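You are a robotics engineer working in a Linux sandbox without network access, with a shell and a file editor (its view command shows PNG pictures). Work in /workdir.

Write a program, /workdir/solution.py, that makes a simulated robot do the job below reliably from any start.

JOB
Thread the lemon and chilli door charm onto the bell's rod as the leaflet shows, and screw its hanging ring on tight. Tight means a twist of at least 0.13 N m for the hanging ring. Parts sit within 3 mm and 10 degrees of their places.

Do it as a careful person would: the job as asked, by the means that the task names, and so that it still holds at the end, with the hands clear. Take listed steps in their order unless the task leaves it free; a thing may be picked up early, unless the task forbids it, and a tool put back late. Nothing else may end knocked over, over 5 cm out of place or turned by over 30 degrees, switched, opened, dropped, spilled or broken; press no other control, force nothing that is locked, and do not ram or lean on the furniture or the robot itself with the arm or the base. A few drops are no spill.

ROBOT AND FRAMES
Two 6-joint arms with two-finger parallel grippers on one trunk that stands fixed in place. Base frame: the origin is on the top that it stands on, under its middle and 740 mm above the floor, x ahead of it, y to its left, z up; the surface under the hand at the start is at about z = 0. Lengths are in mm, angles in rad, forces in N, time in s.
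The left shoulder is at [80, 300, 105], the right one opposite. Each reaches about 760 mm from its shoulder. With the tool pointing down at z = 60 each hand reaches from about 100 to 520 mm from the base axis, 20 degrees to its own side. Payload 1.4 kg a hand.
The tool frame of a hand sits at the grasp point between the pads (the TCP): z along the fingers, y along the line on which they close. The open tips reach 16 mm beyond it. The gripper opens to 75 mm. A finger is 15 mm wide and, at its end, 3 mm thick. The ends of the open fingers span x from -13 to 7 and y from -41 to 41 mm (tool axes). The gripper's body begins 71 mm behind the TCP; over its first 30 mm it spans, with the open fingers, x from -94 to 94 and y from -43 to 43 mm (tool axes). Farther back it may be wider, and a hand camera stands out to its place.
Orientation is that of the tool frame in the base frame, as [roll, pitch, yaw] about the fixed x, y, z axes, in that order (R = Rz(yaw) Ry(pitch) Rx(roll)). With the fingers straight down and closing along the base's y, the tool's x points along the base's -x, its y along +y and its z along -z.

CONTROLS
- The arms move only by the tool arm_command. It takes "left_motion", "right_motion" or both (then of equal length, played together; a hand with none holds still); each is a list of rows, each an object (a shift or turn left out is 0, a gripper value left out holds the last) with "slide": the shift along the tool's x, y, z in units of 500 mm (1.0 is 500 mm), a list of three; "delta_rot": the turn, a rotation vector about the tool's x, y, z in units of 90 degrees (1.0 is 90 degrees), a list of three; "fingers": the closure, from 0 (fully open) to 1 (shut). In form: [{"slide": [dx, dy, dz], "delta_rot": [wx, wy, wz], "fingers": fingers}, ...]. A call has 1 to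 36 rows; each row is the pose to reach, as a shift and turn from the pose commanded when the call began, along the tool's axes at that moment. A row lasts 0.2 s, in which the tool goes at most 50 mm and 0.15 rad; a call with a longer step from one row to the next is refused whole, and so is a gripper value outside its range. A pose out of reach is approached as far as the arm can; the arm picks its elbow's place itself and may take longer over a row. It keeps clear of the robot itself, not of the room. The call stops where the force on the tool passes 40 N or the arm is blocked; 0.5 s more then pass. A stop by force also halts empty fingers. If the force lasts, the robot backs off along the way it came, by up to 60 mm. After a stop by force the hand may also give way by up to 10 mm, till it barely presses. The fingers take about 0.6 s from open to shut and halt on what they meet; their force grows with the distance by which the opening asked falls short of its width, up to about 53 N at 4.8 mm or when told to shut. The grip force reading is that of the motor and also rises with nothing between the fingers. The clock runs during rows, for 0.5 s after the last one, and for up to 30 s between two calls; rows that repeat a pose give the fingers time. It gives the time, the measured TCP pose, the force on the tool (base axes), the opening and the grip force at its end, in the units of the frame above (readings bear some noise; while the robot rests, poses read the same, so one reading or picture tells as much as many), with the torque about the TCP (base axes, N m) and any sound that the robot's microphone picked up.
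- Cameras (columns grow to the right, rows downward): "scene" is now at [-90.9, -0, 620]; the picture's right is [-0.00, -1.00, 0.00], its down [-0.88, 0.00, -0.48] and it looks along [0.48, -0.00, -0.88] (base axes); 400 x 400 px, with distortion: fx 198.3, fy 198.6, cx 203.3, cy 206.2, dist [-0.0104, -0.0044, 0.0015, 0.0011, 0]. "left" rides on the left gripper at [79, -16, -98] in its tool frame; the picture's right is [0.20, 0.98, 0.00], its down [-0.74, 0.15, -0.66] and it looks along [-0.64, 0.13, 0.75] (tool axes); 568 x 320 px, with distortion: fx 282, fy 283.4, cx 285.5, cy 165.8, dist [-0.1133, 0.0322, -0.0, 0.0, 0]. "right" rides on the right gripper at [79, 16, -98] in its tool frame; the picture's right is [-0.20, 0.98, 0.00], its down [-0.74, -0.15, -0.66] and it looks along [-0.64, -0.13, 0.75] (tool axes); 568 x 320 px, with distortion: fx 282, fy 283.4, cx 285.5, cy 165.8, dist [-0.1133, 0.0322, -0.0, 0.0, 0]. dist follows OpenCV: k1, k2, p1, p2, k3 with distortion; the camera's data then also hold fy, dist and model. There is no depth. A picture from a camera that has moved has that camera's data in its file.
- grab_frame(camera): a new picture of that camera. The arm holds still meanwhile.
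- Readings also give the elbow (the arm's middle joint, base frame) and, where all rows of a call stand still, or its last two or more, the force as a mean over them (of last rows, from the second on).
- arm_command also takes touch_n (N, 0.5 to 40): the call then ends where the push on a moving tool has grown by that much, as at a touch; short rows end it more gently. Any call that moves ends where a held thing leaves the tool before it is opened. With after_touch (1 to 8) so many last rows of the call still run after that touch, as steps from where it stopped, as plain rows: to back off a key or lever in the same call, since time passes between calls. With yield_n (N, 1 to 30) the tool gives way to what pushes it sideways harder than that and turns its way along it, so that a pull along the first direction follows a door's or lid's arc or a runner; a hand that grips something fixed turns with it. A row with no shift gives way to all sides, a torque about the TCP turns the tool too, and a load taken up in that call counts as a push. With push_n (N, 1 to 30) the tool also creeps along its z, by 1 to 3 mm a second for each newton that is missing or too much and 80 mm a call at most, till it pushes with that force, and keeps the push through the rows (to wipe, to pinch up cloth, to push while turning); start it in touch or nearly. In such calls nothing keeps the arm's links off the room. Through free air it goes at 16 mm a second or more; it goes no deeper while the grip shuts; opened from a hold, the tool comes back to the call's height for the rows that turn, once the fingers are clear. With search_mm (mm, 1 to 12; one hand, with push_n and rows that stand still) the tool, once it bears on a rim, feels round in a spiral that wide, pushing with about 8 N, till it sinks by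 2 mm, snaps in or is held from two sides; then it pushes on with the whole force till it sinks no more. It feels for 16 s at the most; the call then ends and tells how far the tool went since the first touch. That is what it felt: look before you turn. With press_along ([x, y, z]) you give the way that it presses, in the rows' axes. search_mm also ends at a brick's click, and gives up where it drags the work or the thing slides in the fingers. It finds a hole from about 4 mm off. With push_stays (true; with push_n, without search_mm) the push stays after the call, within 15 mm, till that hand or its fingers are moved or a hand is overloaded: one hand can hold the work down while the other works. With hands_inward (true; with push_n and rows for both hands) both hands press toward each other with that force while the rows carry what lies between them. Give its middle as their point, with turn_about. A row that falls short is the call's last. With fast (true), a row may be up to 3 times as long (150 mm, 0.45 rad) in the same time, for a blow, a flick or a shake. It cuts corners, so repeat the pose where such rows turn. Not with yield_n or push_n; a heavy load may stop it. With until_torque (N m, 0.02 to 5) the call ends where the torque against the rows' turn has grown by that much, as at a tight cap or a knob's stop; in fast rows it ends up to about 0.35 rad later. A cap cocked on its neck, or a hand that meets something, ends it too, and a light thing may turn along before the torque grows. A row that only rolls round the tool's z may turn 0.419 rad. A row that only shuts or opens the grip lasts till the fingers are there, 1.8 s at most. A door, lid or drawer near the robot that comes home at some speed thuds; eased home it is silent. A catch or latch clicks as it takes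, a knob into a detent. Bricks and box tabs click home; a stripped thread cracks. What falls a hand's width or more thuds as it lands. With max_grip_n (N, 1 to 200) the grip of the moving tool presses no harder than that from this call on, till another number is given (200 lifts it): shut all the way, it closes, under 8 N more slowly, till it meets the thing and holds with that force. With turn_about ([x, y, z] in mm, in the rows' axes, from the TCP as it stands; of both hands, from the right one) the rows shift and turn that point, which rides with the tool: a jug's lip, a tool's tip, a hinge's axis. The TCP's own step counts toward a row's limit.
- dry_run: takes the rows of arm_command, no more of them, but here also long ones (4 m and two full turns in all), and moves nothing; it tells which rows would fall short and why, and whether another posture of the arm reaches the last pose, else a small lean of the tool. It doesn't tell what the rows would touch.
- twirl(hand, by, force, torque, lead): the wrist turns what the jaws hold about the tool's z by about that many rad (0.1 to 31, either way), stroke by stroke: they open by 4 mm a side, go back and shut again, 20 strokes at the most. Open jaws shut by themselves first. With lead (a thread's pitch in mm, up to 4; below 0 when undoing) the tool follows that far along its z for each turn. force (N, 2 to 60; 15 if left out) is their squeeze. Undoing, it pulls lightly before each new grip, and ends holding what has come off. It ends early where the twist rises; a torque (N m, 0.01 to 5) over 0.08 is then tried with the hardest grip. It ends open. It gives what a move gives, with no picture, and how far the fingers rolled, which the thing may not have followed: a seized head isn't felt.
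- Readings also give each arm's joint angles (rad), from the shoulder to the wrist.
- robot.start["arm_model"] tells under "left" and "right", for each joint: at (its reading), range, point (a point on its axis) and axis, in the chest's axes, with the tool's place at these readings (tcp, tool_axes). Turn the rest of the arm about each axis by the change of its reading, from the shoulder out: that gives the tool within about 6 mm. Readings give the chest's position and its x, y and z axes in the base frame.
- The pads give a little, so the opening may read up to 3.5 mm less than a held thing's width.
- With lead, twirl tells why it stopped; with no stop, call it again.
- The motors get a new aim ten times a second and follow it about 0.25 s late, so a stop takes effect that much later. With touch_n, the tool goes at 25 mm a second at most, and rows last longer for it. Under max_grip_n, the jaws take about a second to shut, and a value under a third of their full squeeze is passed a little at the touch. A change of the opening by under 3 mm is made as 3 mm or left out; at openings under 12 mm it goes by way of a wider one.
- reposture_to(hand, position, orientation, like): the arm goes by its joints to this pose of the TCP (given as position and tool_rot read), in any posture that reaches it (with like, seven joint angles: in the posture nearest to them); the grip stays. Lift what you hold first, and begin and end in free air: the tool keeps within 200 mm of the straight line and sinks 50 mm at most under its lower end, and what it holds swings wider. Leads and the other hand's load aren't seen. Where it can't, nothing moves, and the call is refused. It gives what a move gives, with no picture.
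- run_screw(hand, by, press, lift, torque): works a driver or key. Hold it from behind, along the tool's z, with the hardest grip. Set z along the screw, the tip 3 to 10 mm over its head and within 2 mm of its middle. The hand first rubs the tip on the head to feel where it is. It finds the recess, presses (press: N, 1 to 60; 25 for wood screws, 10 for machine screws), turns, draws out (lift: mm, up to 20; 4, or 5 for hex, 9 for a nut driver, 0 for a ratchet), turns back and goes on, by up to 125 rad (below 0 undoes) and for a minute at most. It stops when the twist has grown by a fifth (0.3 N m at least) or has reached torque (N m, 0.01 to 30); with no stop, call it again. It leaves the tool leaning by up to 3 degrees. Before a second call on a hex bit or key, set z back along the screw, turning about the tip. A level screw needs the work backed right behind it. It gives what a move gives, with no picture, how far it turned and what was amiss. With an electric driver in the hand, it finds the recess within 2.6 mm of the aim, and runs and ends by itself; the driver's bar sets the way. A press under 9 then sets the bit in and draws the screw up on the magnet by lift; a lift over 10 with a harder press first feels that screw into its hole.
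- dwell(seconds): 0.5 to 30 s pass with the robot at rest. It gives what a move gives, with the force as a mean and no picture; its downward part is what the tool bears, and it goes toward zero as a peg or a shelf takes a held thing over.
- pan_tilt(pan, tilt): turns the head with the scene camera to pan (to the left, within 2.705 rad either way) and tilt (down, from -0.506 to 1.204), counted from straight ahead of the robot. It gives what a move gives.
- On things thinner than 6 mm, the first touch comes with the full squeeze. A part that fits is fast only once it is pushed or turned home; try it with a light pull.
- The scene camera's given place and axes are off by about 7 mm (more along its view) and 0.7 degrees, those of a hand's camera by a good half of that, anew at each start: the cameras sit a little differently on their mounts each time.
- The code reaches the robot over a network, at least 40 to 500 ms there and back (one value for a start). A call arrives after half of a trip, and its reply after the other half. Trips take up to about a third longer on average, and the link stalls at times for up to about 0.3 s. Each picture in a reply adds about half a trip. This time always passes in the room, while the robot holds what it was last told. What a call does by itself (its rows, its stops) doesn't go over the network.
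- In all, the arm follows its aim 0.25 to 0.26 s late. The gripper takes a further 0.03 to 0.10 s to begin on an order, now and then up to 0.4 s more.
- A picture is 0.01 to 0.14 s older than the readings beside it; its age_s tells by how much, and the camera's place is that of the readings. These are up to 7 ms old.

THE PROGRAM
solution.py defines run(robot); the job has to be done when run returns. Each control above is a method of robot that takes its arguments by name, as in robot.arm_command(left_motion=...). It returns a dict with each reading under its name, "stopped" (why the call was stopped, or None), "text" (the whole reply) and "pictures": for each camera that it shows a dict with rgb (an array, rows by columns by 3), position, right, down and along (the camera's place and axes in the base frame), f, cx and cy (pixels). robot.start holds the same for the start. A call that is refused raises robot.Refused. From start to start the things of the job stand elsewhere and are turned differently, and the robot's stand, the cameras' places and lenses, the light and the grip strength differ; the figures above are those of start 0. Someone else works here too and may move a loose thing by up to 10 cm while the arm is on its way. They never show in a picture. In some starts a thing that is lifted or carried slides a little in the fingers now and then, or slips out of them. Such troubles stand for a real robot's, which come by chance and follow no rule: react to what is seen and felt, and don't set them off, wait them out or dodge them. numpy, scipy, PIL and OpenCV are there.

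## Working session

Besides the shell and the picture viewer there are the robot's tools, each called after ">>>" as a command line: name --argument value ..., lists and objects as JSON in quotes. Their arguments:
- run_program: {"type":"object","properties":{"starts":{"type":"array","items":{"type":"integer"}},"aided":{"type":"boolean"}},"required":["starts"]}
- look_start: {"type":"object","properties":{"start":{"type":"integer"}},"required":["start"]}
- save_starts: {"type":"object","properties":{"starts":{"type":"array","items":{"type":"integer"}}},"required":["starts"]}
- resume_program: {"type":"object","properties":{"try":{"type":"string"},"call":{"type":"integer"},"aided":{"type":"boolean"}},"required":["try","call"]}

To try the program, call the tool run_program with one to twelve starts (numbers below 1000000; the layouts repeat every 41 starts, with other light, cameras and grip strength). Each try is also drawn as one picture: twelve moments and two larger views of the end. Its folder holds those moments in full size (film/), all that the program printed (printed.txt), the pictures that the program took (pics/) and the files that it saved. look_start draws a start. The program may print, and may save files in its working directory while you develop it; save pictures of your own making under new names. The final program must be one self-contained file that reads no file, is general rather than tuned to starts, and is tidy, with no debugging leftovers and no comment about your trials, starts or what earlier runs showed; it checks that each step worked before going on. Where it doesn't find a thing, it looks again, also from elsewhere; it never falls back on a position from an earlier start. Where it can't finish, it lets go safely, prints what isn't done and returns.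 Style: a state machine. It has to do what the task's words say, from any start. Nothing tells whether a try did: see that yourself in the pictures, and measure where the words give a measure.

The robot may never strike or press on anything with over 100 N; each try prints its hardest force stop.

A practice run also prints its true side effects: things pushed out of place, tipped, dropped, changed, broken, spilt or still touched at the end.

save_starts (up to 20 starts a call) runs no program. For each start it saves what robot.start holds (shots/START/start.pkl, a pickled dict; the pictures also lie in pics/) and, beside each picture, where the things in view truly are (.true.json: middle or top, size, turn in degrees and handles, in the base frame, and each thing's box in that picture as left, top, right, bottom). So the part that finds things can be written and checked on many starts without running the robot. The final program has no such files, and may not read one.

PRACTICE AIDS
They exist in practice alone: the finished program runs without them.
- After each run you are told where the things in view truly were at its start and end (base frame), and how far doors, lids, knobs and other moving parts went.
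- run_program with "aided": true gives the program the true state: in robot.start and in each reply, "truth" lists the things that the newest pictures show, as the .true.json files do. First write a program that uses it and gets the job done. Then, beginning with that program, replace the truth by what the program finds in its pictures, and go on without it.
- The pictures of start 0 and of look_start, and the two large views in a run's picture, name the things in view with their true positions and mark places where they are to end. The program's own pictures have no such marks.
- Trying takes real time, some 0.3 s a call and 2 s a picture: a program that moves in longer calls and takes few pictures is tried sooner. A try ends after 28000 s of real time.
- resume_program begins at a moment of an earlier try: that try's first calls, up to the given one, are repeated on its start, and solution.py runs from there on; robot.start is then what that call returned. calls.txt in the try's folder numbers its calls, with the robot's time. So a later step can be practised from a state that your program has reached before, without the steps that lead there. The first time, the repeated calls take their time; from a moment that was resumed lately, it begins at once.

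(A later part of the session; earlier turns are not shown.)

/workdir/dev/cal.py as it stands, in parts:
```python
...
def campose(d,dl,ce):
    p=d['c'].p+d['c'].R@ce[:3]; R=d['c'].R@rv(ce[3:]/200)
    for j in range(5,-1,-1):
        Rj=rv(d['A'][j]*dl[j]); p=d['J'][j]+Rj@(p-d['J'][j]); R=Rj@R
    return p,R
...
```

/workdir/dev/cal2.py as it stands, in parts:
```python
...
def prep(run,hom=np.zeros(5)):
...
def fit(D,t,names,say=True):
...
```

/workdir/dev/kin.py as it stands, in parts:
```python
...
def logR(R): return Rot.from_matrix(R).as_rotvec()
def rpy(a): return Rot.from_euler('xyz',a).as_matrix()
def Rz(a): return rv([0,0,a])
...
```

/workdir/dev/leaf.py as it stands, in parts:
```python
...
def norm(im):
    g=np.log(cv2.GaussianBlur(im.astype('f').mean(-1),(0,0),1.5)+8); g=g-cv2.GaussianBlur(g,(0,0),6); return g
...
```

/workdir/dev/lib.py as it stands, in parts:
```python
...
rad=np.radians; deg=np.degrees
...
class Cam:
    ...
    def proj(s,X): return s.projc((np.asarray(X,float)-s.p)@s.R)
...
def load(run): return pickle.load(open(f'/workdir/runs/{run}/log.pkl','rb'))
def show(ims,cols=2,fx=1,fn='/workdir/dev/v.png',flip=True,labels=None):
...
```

View /workdir/dev/v.png

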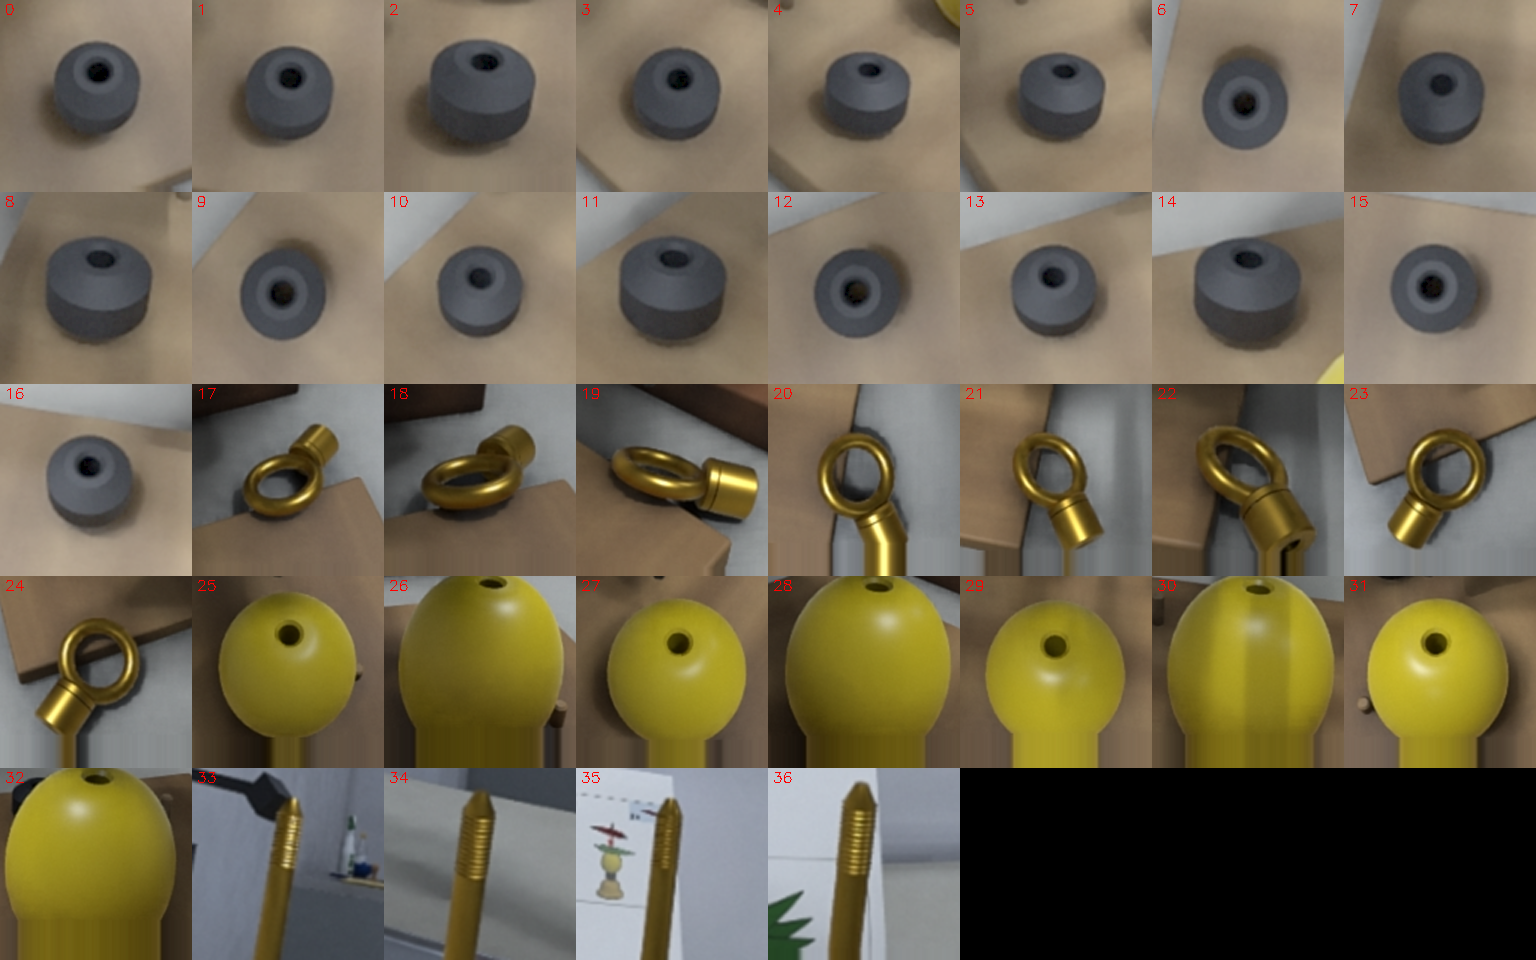

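View /workdir/dev/v2.png

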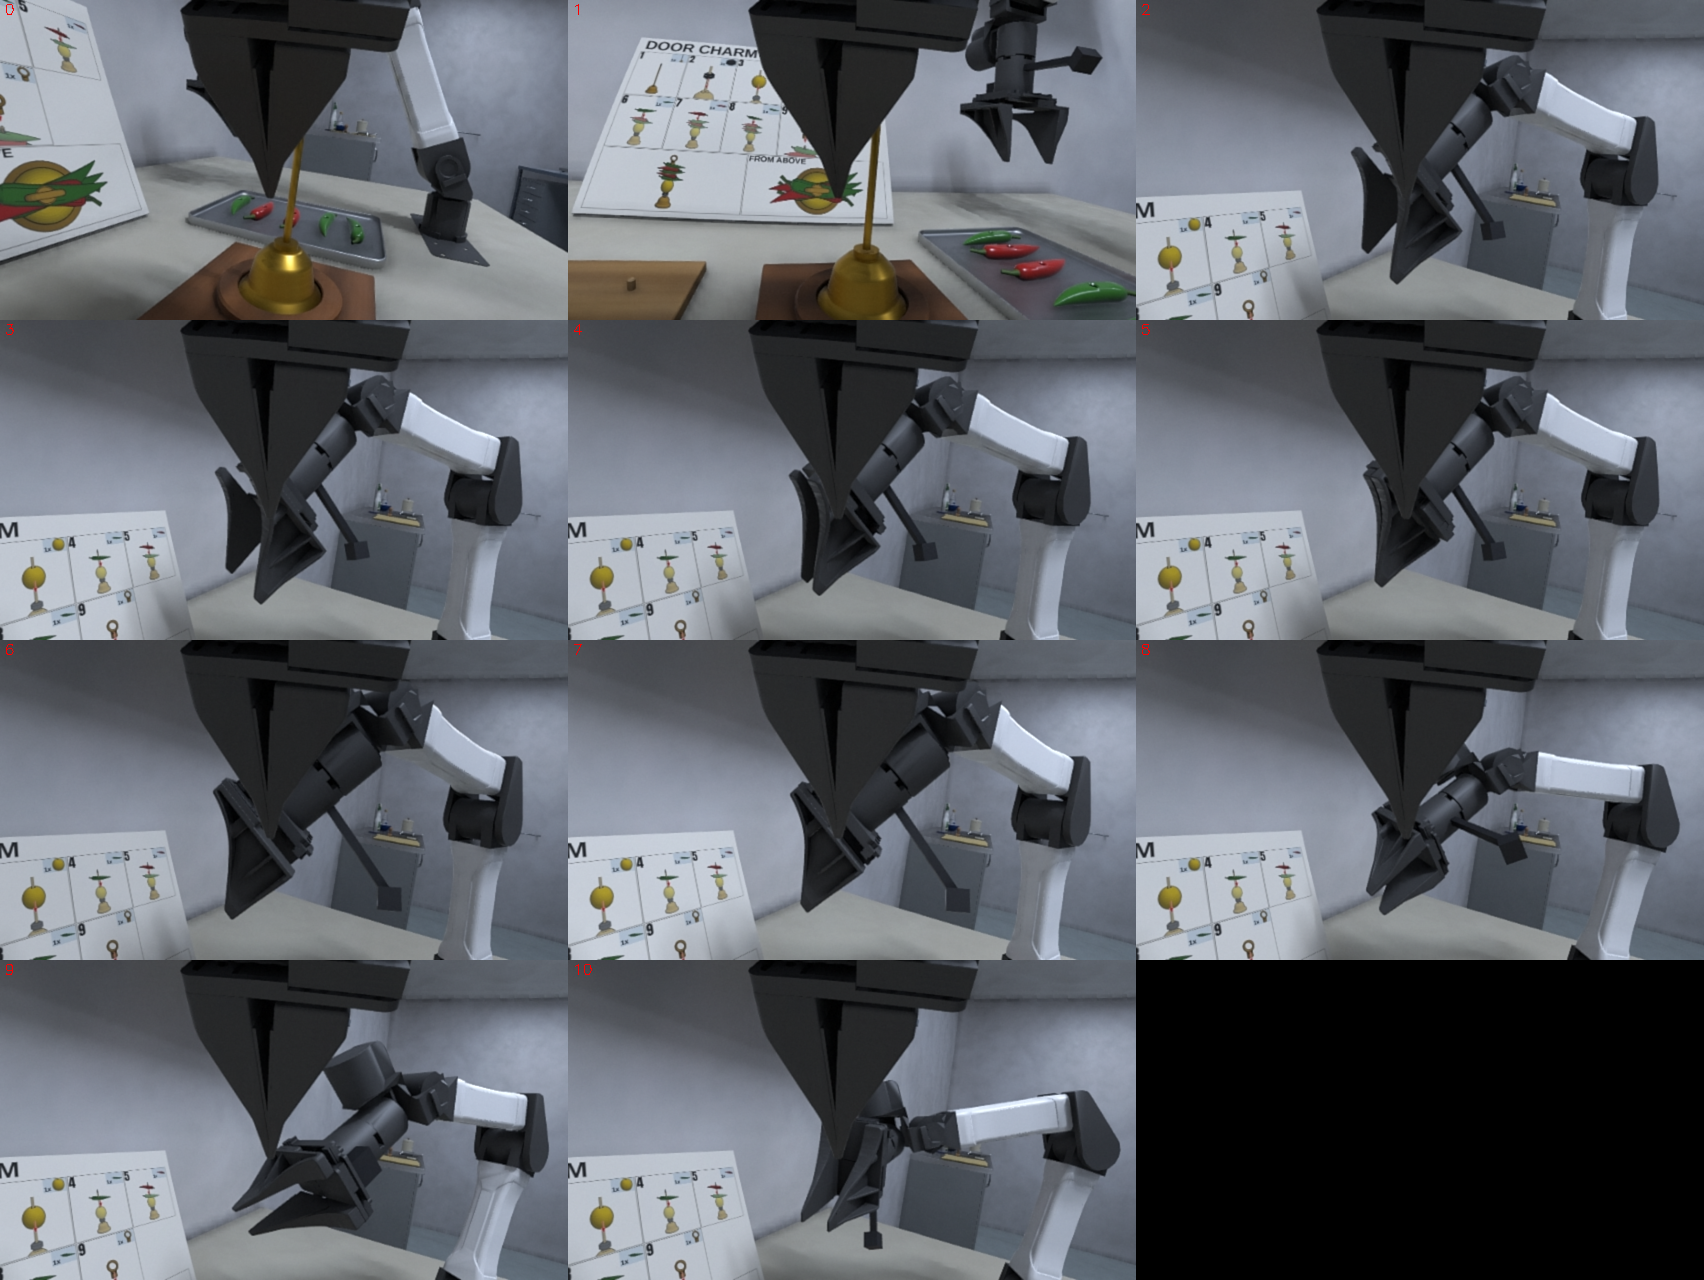

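```bash
cd /workdir/dev; cat > t5.py <<'E'
from cal2 import *
D,t=prep('008_start10'); c,x,e,w=fit(D,t,['off','grav'],0)
L=load('010_start10'); st=L['shots'][0]['start']; K={h:Kin(st['arm_model'][h],np.array(st['chest position'])) for h in('left','right')}
out=pickle.load(open('close10.pkl','rb'))
def toolpose(s,h):
    q=np.array(s['r'][h+'_joint angles'])[[0,1,3,4,5,6]]; p,R,J,A=K[h].fk(q,True)
    masses=[(1.3,(J[1]+J[2])/2),(1.0,(J[2]+J[3])/2),(0.45,(J[3]+J[4])/2),(0.4,J[5]),(0.6,p+R@[-35,0,-90])]
    tau=np.array([sum(A[j]@np.cross(x_-J[j],[0,0,-9.81*m]) for m,x_ in masses[max(j-1,0):])/1000 for j in range(6)])
    a=x[6:24] if h=='left' else x[24:]
    class C: pass
    c=C(); c.p=np.array(s['r'][h+'_position']); c.R=rpy(s['r'][h+'_tool_rot'])
    return campose(dict(c=c,A=A,J=J),(a[6:12]+a[12:18]*tau)/100,np.zeros(6))
H=[(c,s) for t,c,s in out if t=='hand']; ims=[];TV=[]
for i,(c,s) in enumerate(H):
    p,R=toolpose(s,'right'); print(i,R.T@(c.p-p),s['r']['right_width']); TV.append((c,p,R,s['r']['right_width']))
pickle.dump(TV,open('toolviews.pkl','wb'))
for i,mode in((4,'xz'),(5,'xz'),(7,'yz'),(8,'yz')):
    c,p,R,w=TV[i]; k=3
    a,z=np.meshgrid(np.arange(-110*k,110*k)/k,np.arange(-150*k,30*k)/k)
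    sg=np.sign((R.T@(c.p-p))[1])
    X=np.stack([a,0*a+sg*w/2,z],-1) if mode=='xz' else np.stack([0*a-3,a,z],-1)
    uv=c.proj(X@R.T+p).astype('f'); im=cv2.remap(c.rgb,uv[...,0],uv[...,1],cv2.INTER_CUBIC); im=(255*(im/255.)**0.55).astype('u1')
    for g in range(-100,101,20): cv2.line(im,((g+110)*k,0),((g+110)*k,999),(255,255,0) if g else (255,0,0),1) if g%20==0 else 0
    for g in range(-140,21,20): cv2.line(im,(0,(g+150)*k),(999,(g+150)*k),(255,255,0) if g else (255,0,0),1)
    ims.append(im)
show(ims,2,flip=False)
E
python3 t5.py
```

```text
0 [-174.8   270.04    5.55] 75.0
1 [-174.76  270.12    5.52] 75.0
2 [-177.28  269.09    2.64] 29.6
3 [-176.9   268.44    3.76] 0.0
4 [ -19.77  294.5  -122.61] 74.7
5 [ -19.61  294.14 -124.47] 30.0
6 [234.92 217.78  35.47] 30.0
7 [-298.42 -122.46   38.94] 30.0
8 [-156.97  154.7   235.85] 30.0
```

View /workdir/dev/v.png

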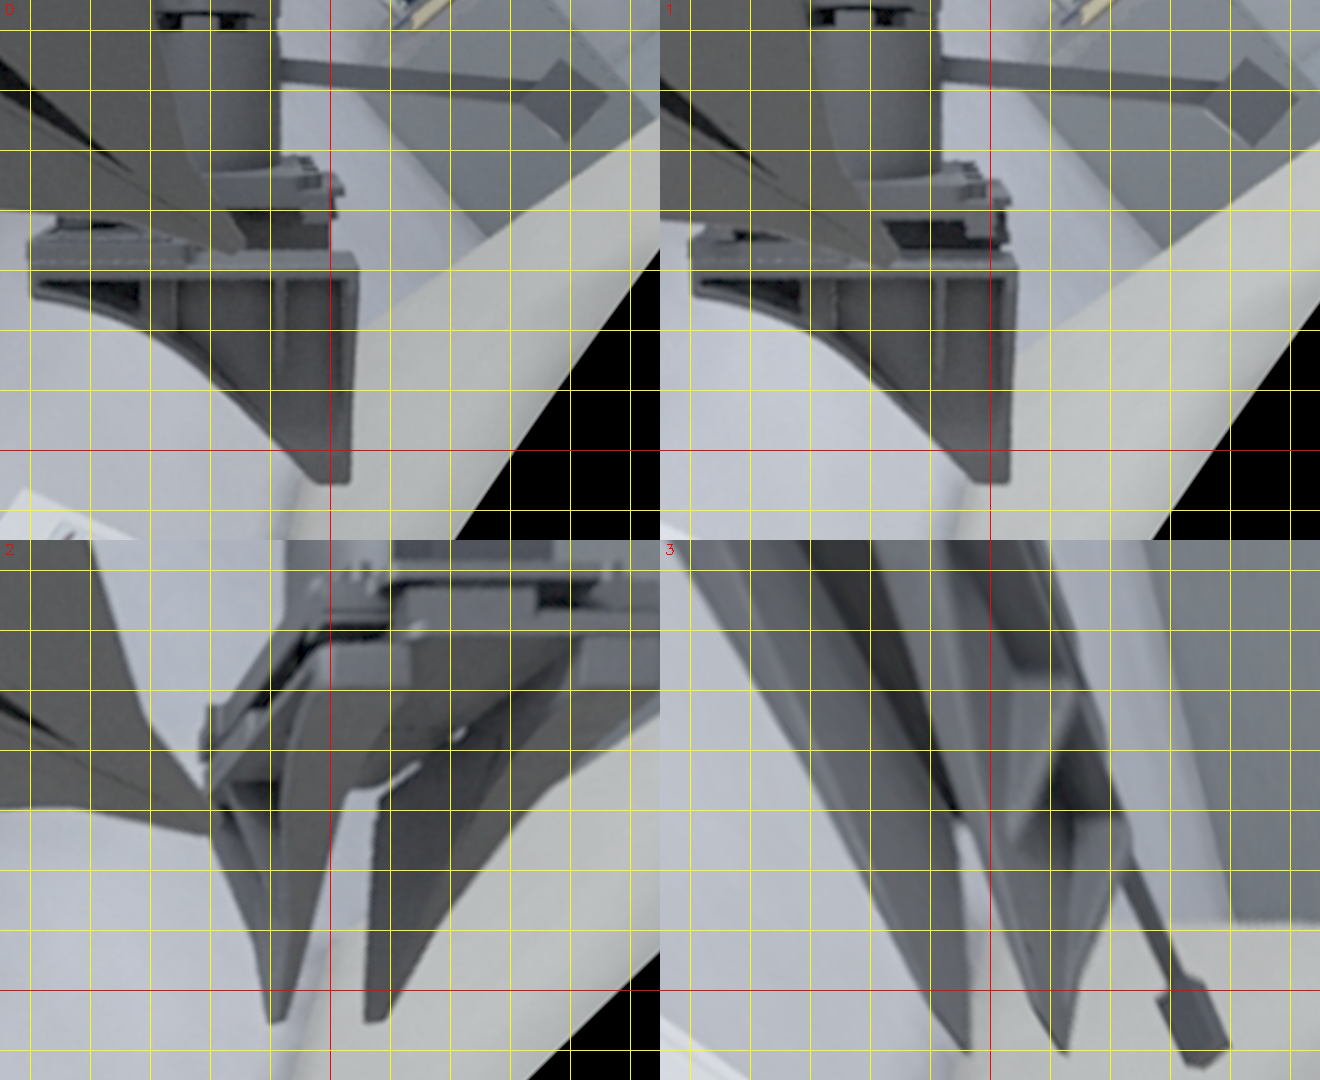

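```bash
cd /workdir/dev; cat > cal3.py <<'E'
from cal2 import *
runs=('008_start0','008_start4','008_start10')
mv=lambda M,v:(M@v[...,None])[...,0]
def build(hom):
    D=[];T=[]
    for k,run in enumerate(runs):
        d,t=prep(run,hom); T.append(t)
        for x in d: x['k']=k
        D+=d
    return D,T
D,T=build(np.zeros(5))
st=pickle.load(open('../shots/0/start.pkl','rb')); K={h:Kin(st['arm_model'][h],np.array(st['chest position'])) for h in('left','right')}
g=lambda n:np.array([d[n] for d in D])
A,J,Rc,tc,W,tau,dq,kk=map(g,('A','J','Rc','tc','W','tau','dq','k')); cp=np.array([d['c'].p for d in D]);cR=np.array([d['c'].R for d in D]); arm=2*kk+(g('h')=='right')
def f(x,full=False,shift=1):
    sh=x[:22]; per=x[22:31].reshape(3,3); a=x[31:].reshape(6,15)
    Y=np.array([Rz(rad(t['yaw']+per[i,2])) for i,t in enumerate(T)])
    Rl=Y@Rx(rad(-120+sh[0])); pl=Y@(np.array([-210,45,260])+[0,sh[1],0])+np.array([[*(np.array(t['centre'][:2])+per[i,:2]),0] for i,t in enumerate(T)])
    b=a[arm]; dl=rad(b[:,:6]+sh[2:8]*tau+sh[8:14]*np.tanh(tau/0.15)+sh[14:20]*np.tanh(dq/0.02))
    p=cp+mv(cR,b[:,6:9]); R=cR@rv(rad(b[:,9:12]))
    for j in range(5,-1,-1):
        Rj=rv(A[:,j]*dl[:,j:j+1]); p=J[:,j]+mv(Rj,p-J[:,j]); R=Rj@R
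    p=p+b[:,12:]*shift
    RT=R.transpose(0,2,1); dR=RT@Rl[kk]@Rc.transpose(0,2,1); dt=mv(RT,pl[kk]-p)-mv(dR,tc*(1+sh[20]/100))
    e=np.c_[dt,200*logR(dR)]
    if full: return e
    return np.r_[mv(W,e).ravel(),sh*0.01,per.ravel()*3,(a/np.r_[[5]*6,[5]*3,[.6]*3,[30]*3]).ravel()]
r=least_squares(f,np.zeros(31+90),loss='soft_l1'); x=r.x; e=f(x,True)
print(r.cost,'med',np.median(np.abs(e),0),'rms',e.std(0)); print('lean,y',x[:2],'grav',x[2:8],'sgn',x[8:14],'back',x[14:20],'scale',x[20]); print(x[22:31])
for i,a in enumerate(x[31:].reshape(6,15)):
    k=K['left' if i%2==0 else 'right']; p0=k.fk(k.at)[0]; p1=k.fk(k.at+rad(a[:6]))[0]
    print('off',a[:6],'cam',a[6:9].round(1),a[9:12].round(1),'shift',a[12:].round(1),'tcp err home',(p1-p0+a[12:]).round(1))
pickle.dump(x,open('cal3.pkl','wb'))
E
python3 cal3.py
```

```text
232.10305063883914 med [0.45 0.44 0.3  0.31 0.28 0.2 ] rms [0.87 0.77 0.58 0.53 0.46 0.37]
lean,y [-0.96  9.02] grav [  0.     0.04   0.02   0.29   0.17 -10.88] sgn [-0.    0.2   0.04  0.19  0.18  1.59] back [-0.11 -0.02  0.01 -0.01 -0.02 -0.02] scale -0.04356578289927448
[ 0.   -0.   -0.02 -0.   -0.    0.01  0.   -0.    0.01]
off [-0.47 -0.06  0.03 -5.17 -0.62  4.62] cam [3.  2.  2.8] [0.  0.2 0. ] shift [-23.2   2.3   7.3] tcp err home [-1.4 -0.2  4.3]
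off [ 0.84  0.57 -0.12  2.46  1.5   1.27] cam [-0.3 -1.9  1.8] [ 0.5 -0.1 -0.1] shift [10.3 -2.2  3. ] tcp err home [ 0.8 -0.9  2.7]
off [ 1.03  0.11 -0.04  1.83  1.84 -1.67] cam [3.  2.3 0.9] [-0.1 -0.3 -0.3] shift [8.1 2.2 3.4] tcp err home [0.7 2.9 4.7]
off [-0.53  0.05  0.4   0.43 -0.59  5.53] cam [-1.9 -1.1 -8.1] [-0.2 -0.2 -0. ] shift [ 1.5 -1.9  4.5] tcp err home [-1.6  0.9  3.4]
off [ 0.01  0.39 -0.5   1.71 -0.77 -2.24] cam [-3.6  2.4  0.9] [-0.5 -0.2  0. ] shift [5.2 2.  2.5] tcp err home [0.2 1.4 3.6]
off [ 0.43 -0.    0.24 -1.87  1.01  3.6 ] cam [-1.5  0.2 -2.3] [ 0.4 -0.1  0. ] shift [-6.9 -1.7  4.8] tcp err home [0.1 0.8 2.4]
```

```bash
cd /workdir/dev
cat > t6.py <<'E'
from lib import *
acc={}
for s in range(44):
    d=pickle.load(open(f'../shots/{s}/start.pkl','rb')); c=Cam(d['pictures']['scene']); T=json.load(open(f'../shots/{s}/pics/000_scene.true.json'))['things']
    def add(n,X,t):
        X=np.array(X,float)@Rz(rad(t['yaw'])).T+[*t['centre'][:2],0]; uv=np.round(c.proj(X)).astype(int)
        acc.setdefault(n,[]).append(np.median(c.rgb[uv[:,1],uv[:,0]],0))
    for t in T:
        if t['name']=='threading block':
            add('block',[(x,y,20) for x in(-50,50) for y in(-45,-20,0,20,45)],t); add('table',[(x,-110,0) for x in(-50,-20,0,20,50)],t); add('bell',[(x,y,45) for x in(-6,0,6) for y in(-6,0,6)],t)
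        if t['name']=='lemon board': add('board',[(x,y,10) for x in(0,25,50) for y in(-45,-20,0,20,45)],t)
        if t['name']=='resin lemon': add('lemon',[(x,y,t['centre'][2]) for x in(-6,0,6) for y in(-6,0,6)],t)
        if t['name']=='chilli tray': add('tray',[(x,y,4) for x in(-65,65) for y in(-45,-20,0,20,45)],t)
for n,v in acc.items():
    v=np.array(v,float); print(n,'R',np.percentile(v[:,0],[0,10,50,90,100]),'G/R',np.percentile(v[:,1]/v[:,0],[0,10,50,90,100]),'B/R',np.percentile(v[:,2]/v[:,0],[0,10,50,90,100]))
for s in range(41):
    d=pickle.load(open(f'../shots/{s}/start.pkl','rb'))
    if np.linalg.norm(np.array(d['left_position'])-[398,297,115])>12 or np.linalg.norm(np.array(d['right_position'])-[398,-297,115])>12: print(s,d['left_position'],d['left_tool_rot'],d['right_position'],d['right_tool_rot'])
for s in range(6):
    d=pickle.load(open(f'../shots/{s}/start.pkl','rb'))
    for h in('left','right'):
        c=Cam(d['pictures'][h]); R=rpy(d[h+'_tool_rot']); print(s,h,R.T@(c.p-d[h+'_position']),(R.T@c.R)[:,2],c.K[0,0],c.K[:2,2],c.D,d['head pan, tilt'])
out=pickle.load(open('close10.pkl','rb'))
show([c.rgb for t,c,s in out if t=='chilli'][:6],3)
E
python3 t6.py
```

```text
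lemon R [ 76.  101.4 141.5 179.7 211. ] G/R [0.79 0.85 0.88 0.96 1.07] B/R [0.15 0.18 0.23 0.32 1.12]
tray R [ 61.    73.3   84.25  98.5  108.5 ] G/R [0.91 0.99 1.04 1.09 1.16] B/R [0.88 0.99 1.05 1.18 1.28]
board R [ 71.   85.3 110.5 131.  136. ] G/R [0.7  0.76 0.79 0.84 0.91] B/R [0.43 0.48 0.52 0.57 0.67]
block R [ 68.    77.15  91.   102.35 112.5 ] G/R [0.61 0.68 0.71 0.74 0.79] B/R [0.4  0.46 0.51 0.57 0.61]
table R [121.  126.9 146.5 162.1 186. ] G/R [0.87 0.96 1.   1.04 1.13] B/R [0.77 0.87 0.93 1.04 1.11]
bell R [ 63.  70.  93. 113. 137.] G/R [0.61 0.7  0.77 0.82 0.88] B/R [0.1  0.15 0.23 0.32 0.39]
3 [303.4, 297.4, 178.5] [-3.138, 0.482, 3.142] [397.8, -297.2, 119.7] [3.138, -0.03, -3.14]
20 [397.8, 296.6, 101.7] [-3.136, -0.019, 3.14] [397.8, -297.4, 120.5] [-3.141, -0.03, 3.138]
24 [398.8, 296.6, 132.6] [-3.136, -0.016, 3.14] [399.6, -297.7, 128.0] [-3.141, -0.015, 3.138]
37 [397.2, 297.1, 106.3] [-3.138, -0.023, 3.141] [396.9, -297.4, 129.8] [3.136, 0.005, -3.14]
0 left [ 79.61 -16.61 -99.08] [-0.64  0.13  0.76] 282.0 [285.5 165.8] [-0.11  0.03 -0.    0.    0.  ] [0.0, 1.068]
0 right [ 78.56  15.91 -97.25] [-0.64 -0.13  0.75] 282.0 [285.5 165.8] [-0.11  0.03 -0.    0.    0.  ] [0.0, 1.068]
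1 left [ 79.58 -16.88 -99.16] [-0.64  0.13  0.75] 282.0 [285.5 165.8] [-0.11  0.03 -0.    0.    0.  ] [0.017, 1.04]
1 right [ 78.74  15.47 -97.58] [-0.64 -0.13  0.75] 282.0 [285.5 165.8] [-0.11  0.03 -0.    0.    0.  ] [0.017, 1.04]
2 left [ 79.59 -17.09 -98.82] [-0.64  0.13  0.75] 282.0 [285.5 165.8] [-0.11  0.03 -0.    0.    0.  ] [0.36, 1.096]
2 right [ 78.57  16.1  -97.31] [-0.64 -0.13  0.75] 282.0 [285.5 165.8] [-0.11  0.03 -0.    0.    0.  ] [0.36, 1.096]
3 left [ 79.5  -16.61 -99.31] [-0.64  0.13  0.76] 282.0 [285.5 165.8] [-0.11  0.03 -0.    0.    0.  ] [0.002, 1.121]
3 right [ 78.92  16.07 -97.02] [-0.64 -0.13  0.75] 282.0 [285.5 165.8] [-0.11  0.03 -0.    0.    0.  ] [0.002, 1.121]
4 left [ 79.61 -17.01 -99.22] [-0.64  0.13  0.75] 282.0 [285.5 165.8] [-0.11  0.03 -0.    0.    0.  ] [0.134, 1.068]
4 right [ 78.76  15.88 -97.55] [-0.64 -0.13  0.75] 282.0 [285.5 165.8] [-0.11  0.03 -0.    0.    0.  ] [0.134, 1.068]
5 left [ 79.42 -17.09 -99.32] [-0.64  0.13  0.75] 282.0 [285.5 165.8] [-0.11  0.03 -0.    0.    0.  ] [0.284, 1.136]
5 right [ 78.68  15.93 -97.25] [-0.64 -0.13  0.75] 282.0 [285.5 165.8] [-0.11  0.03 -0.    0.    0.  ] [0.284, 1.136]
```

```bash
cd /workdir; ls dev runs; cat dev/kin.py dev/lib.py
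```

```text
dev:
__pycache__
cal.py
cal2.py
cal3.pkl
cal3.py
close10.pkl
col.py
kin.py
leaf.py
leafref.png
leafres.pkl
lib.py
m0.png
m12.png
m6.png
mont.py
t1.py
t2.py
t3.py
t4.py
t5.py
t6.py
tab.py
toolviews.pkl
v.png
v2.png
v3.png

runs:
002_start1
005_start0
006_start0
007_start0
008_start0
008_start10
008_start4
009_start0
010_start10
import numpy as np
from scipy.spatial.transform import Rotation as Rot
def rv(v): return Rot.from_rotvec(v).as_matrix()
def logR(R): return Rot.from_matrix(R).as_rotvec()
def rpy(a): return Rot.from_euler('xyz',a).as_matrix()
def Rz(a): return rv([0,0,a])
def Ry(a): return rv([0,a,0])
def Rx(a): return rv([a,0,0])
DOWN=np.diag([-1.,1,-1])
class Kin:
    def __init__(s,m,chest):
        idx=[0,1,3,4,5,6]
        s.at=np.array(m['at'])[idx]; s.rng=np.array(m['range'])[idx]
        s.pt=np.array(m['point'])[idx]+chest; s.ax=np.array(m['axis'])[idx]
        s.ax/=np.linalg.norm(s.ax,axis=1)[:,None]
        s.tcp=np.array(m['tcp'])+chest
        U,_,V=np.linalg.svd(np.array(m['tool_axes']).T); s.R0=U@V
    def fk(s,q,full=False):
        R=np.eye(3);t=np.zeros(3);P=[];A=[]
        for i in range(6):
            P.append(R@s.pt[i]+t);A.append(R@s.ax[i])
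            Ri=rv(s.ax[i]*(q[i]-s.at[i]))
            t=R@(s.pt[i]-Ri@s.pt[i])+t;R=R@Ri
        p=R@s.tcp+t
        if full: return p,R@s.R0,np.array(P),np.array(A)
        return p,R@s.R0
    def ik(s,p,R,q0=None,n=60):
        q=(s.at if q0 is None else q0).copy()
        for _ in range(n):
            pp,RR,P,A=s.fk(q,True)
            e=np.r_[p-pp,200*logR(R@RR.T)]
            if np.linalg.norm(e)<0.02: break
            J=np.vstack([np.cross(A,pp-P).T,200*A.T])
            d=np.linalg.solve(J.T@J+25*np.eye(6),J.T@e)
            d*=min(1,0.4/np.abs(d).max())
            q=np.clip(q+d,s.rng[:,0],s.rng[:,1])
        return q,np.linalg.norm(e)
import numpy as np, pickle, cv2, json, os
from kin import *
np.set_printoptions(precision=2,suppress=True,linewidth=170)
rad=np.radians; deg=np.degrees
def unit(v): v=np.asarray(v,float); return v/np.linalg.norm(v)
def ortho(M):
    U,_,V=np.linalg.svd(M); return U@V
def tool(az,tilt,roll=0): return Rz(rad(az))@Ry(-rad(tilt))@DOWN@Rz(rad(roll))
class Cam:
    def __init__(s,p):
        s.p=np.array(p['position'],float); s.R=ortho(np.array([p['right'],p['down'],p['along']],float).T)
        s.K=np.array([[p['f'],0,p['cx']],[0,p['fy'],p['cy']],[0,0,1.]]); s.D=np.array(p['dist'],float); s.rgb=p.get('rgb')
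    def projc(s,X):
        X=np.asarray(X,float); x=X[...,0]/X[...,2]; y=X[...,1]/X[...,2]; r=x*x+y*y; k1,k2,p1,p2,k3=s.D
        g=1+r*(k1+r*(k2+r*k3))
        return np.stack([s.K[0,0]*(x*g+2*p1*x*y+p2*(r+2*x*x))+s.K[0,2], s.K[1,1]*(y*g+p1*(r+2*y*y)+2*p2*x*y)+s.K[1,2]],-1)
    def proj(s,X): return s.projc((np.asarray(X,float)-s.p)@s.R)
    def rayc(s,uv):
        uv=np.asarray(uv,float); n=cv2.undistortPointsIter(uv.reshape(-1,1,2),s.K,s.D,None,None,(3,30,1e-9)).reshape(uv.shape) if hasattr(cv2,'undistortPointsIter') else cv2.undistortPoints(uv.reshape(-1,1,2),s.K,s.D).reshape(uv.shape)
        return np.concatenate([n,np.ones(uv.shape[:-1]+(1,))],-1)
    def ray(s,uv): return s.rayc(uv)@s.R.T
    def onz(s,uv,z):
        d=s.ray(uv); return s.p+d*((z-s.p[2])/d[...,2:3])
class Bot:
    def __init__(s,robot):
        s.robot=robot; s.r=robot.start; s.log=[]; s.shots=[]
        st=robot.start
        if 'arm_model' not in st: st=pickle.load(open('/workdir/shots/0/start.pkl','rb'))
        s.K={h:Kin(st['arm_model'][h],np.array(st['chest position'])) for h in('left','right')}
    def pose(s,h): return np.array(s.r[h+'_position']),rpy(s.r[h+'_tool_rot'])
    def q(s,h): return np.array(s.r[h+'_joint angles'])[[0,1,3,4,5,6]]
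    def cmd(s,**k):
        r=s.robot.arm_command(**k); s.r=r; s.log.append((k,{a:b for a,b in r.items() if a!='pictures'})); return r
    def move(s,h,p,R,f=None,step=30,say=True,hold=0,**k):
        p=np.array(p,float)
        q,e=s.K[h].ik(p,R,s.q(h))
        if e>1: print('UNREACHABLE',h,p,e); return None
        p0,R0=s.pose(h)
        d=R0.T@(p-p0); w=logR(R0.T@R)
        n=min(36-hold,int(max(np.linalg.norm(d)/step,np.linalg.norm(w)/0.12))+1)
        rows=[dict(slide=list(d*i/n/500),delta_rot=list(w*i/n/(np.pi/2))) for i in list(range(1,n+1))+[n]*hold]
        if f is not None:
            for r in rows: r['fingers']=f
        r=s.cmd(**{h+'_motion':rows},**k)
        if say: s.say(h,p,R)
        return r
    def say(s,h,p=None,R=None):
        r=s.r; pp,RR=s.pose(h)
        print(len(s.log),h,pp,'' if p is None else f'err {pp-p} {deg(logR(RR@R.T))}','F',r[h+'_wrist_force'],'T',r[h+'_wrist_torque'],'w',r[h+'_width'],r[h+'_gripper_force'],r['stopped'] or '',r['t'])
    def rel(s,h,d=(0,0,0),w=(0,0,0),n=1,f=None,hold=0,**k):
        p0,R0=s.pose(h); d=R0.T@np.array(d,float); w=R0.T@np.array(w,float)
        rows=[dict(slide=list(d*i/n/500),delta_rot=list(w*i/n/(np.pi/2))) for i in list(range(1,n+1))+[n]*hold]
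        if f is not None:
            for r in rows: r['fingers']=f
        return s.cmd(**{h+'_motion':rows},**k)
    def grip(s,h,f,**k): return s.cmd(**{h+'_motion':[dict(fingers=f)]},**k)
    def shot(s,c,tag=''):
        g=s.robot.grab_frame(camera=c); p=g['pictures'][c]
        s.shots.append(dict(cam=c,tag=tag,pic=p,r={a:b for a,b in s.r.items() if a not in('pictures','arm_model')},truth=g.get('truth')))
        return Cam(p)
    def save(s): pickle.dump(dict(log=s.log,shots=s.shots),open('log.pkl','wb'))
def load(run): return pickle.load(open(f'/workdir/runs/{run}/log.pkl','rb'))
def show(ims,cols=2,fx=1,fn='/workdir/dev/v.png',flip=True,labels=None):
    o=[]
    for i,im in enumerate(ims):
        im=im[::-1,::-1] if flip else im
        im=cv2.resize(np.ascontiguousarray(im[:,:,::-1]),None,fx=fx,fy=fx,interpolation=cv2.INTER_CUBIC)
        cv2.putText(im,str(labels[i] if labels else i),(4,14),0,0.5,(0,0,255),1); o.append(im)
    H=max(i.shape[0] for i in o);W=max(i.shape[1] for i in o)
    o=[np.pad(i,((0,H-i.shape[0]),(0,W-i.shape[1]),(0,0))) for i in o]
    while len(o)%cols: o.append(o[0]*0)
    cv2.imwrite(fn,np.vstack([np.hstack(o[i:i+cols]) for i in range(0,len(o),cols)]))
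def th(r,name): return [t for t in (r.get('truth') or []) if t['name']==name]
def ths(r,name): return ' '.join(f"{t['centre']} y{t['yaw']} t{t['tilt']}" for t in th(r,name))
```

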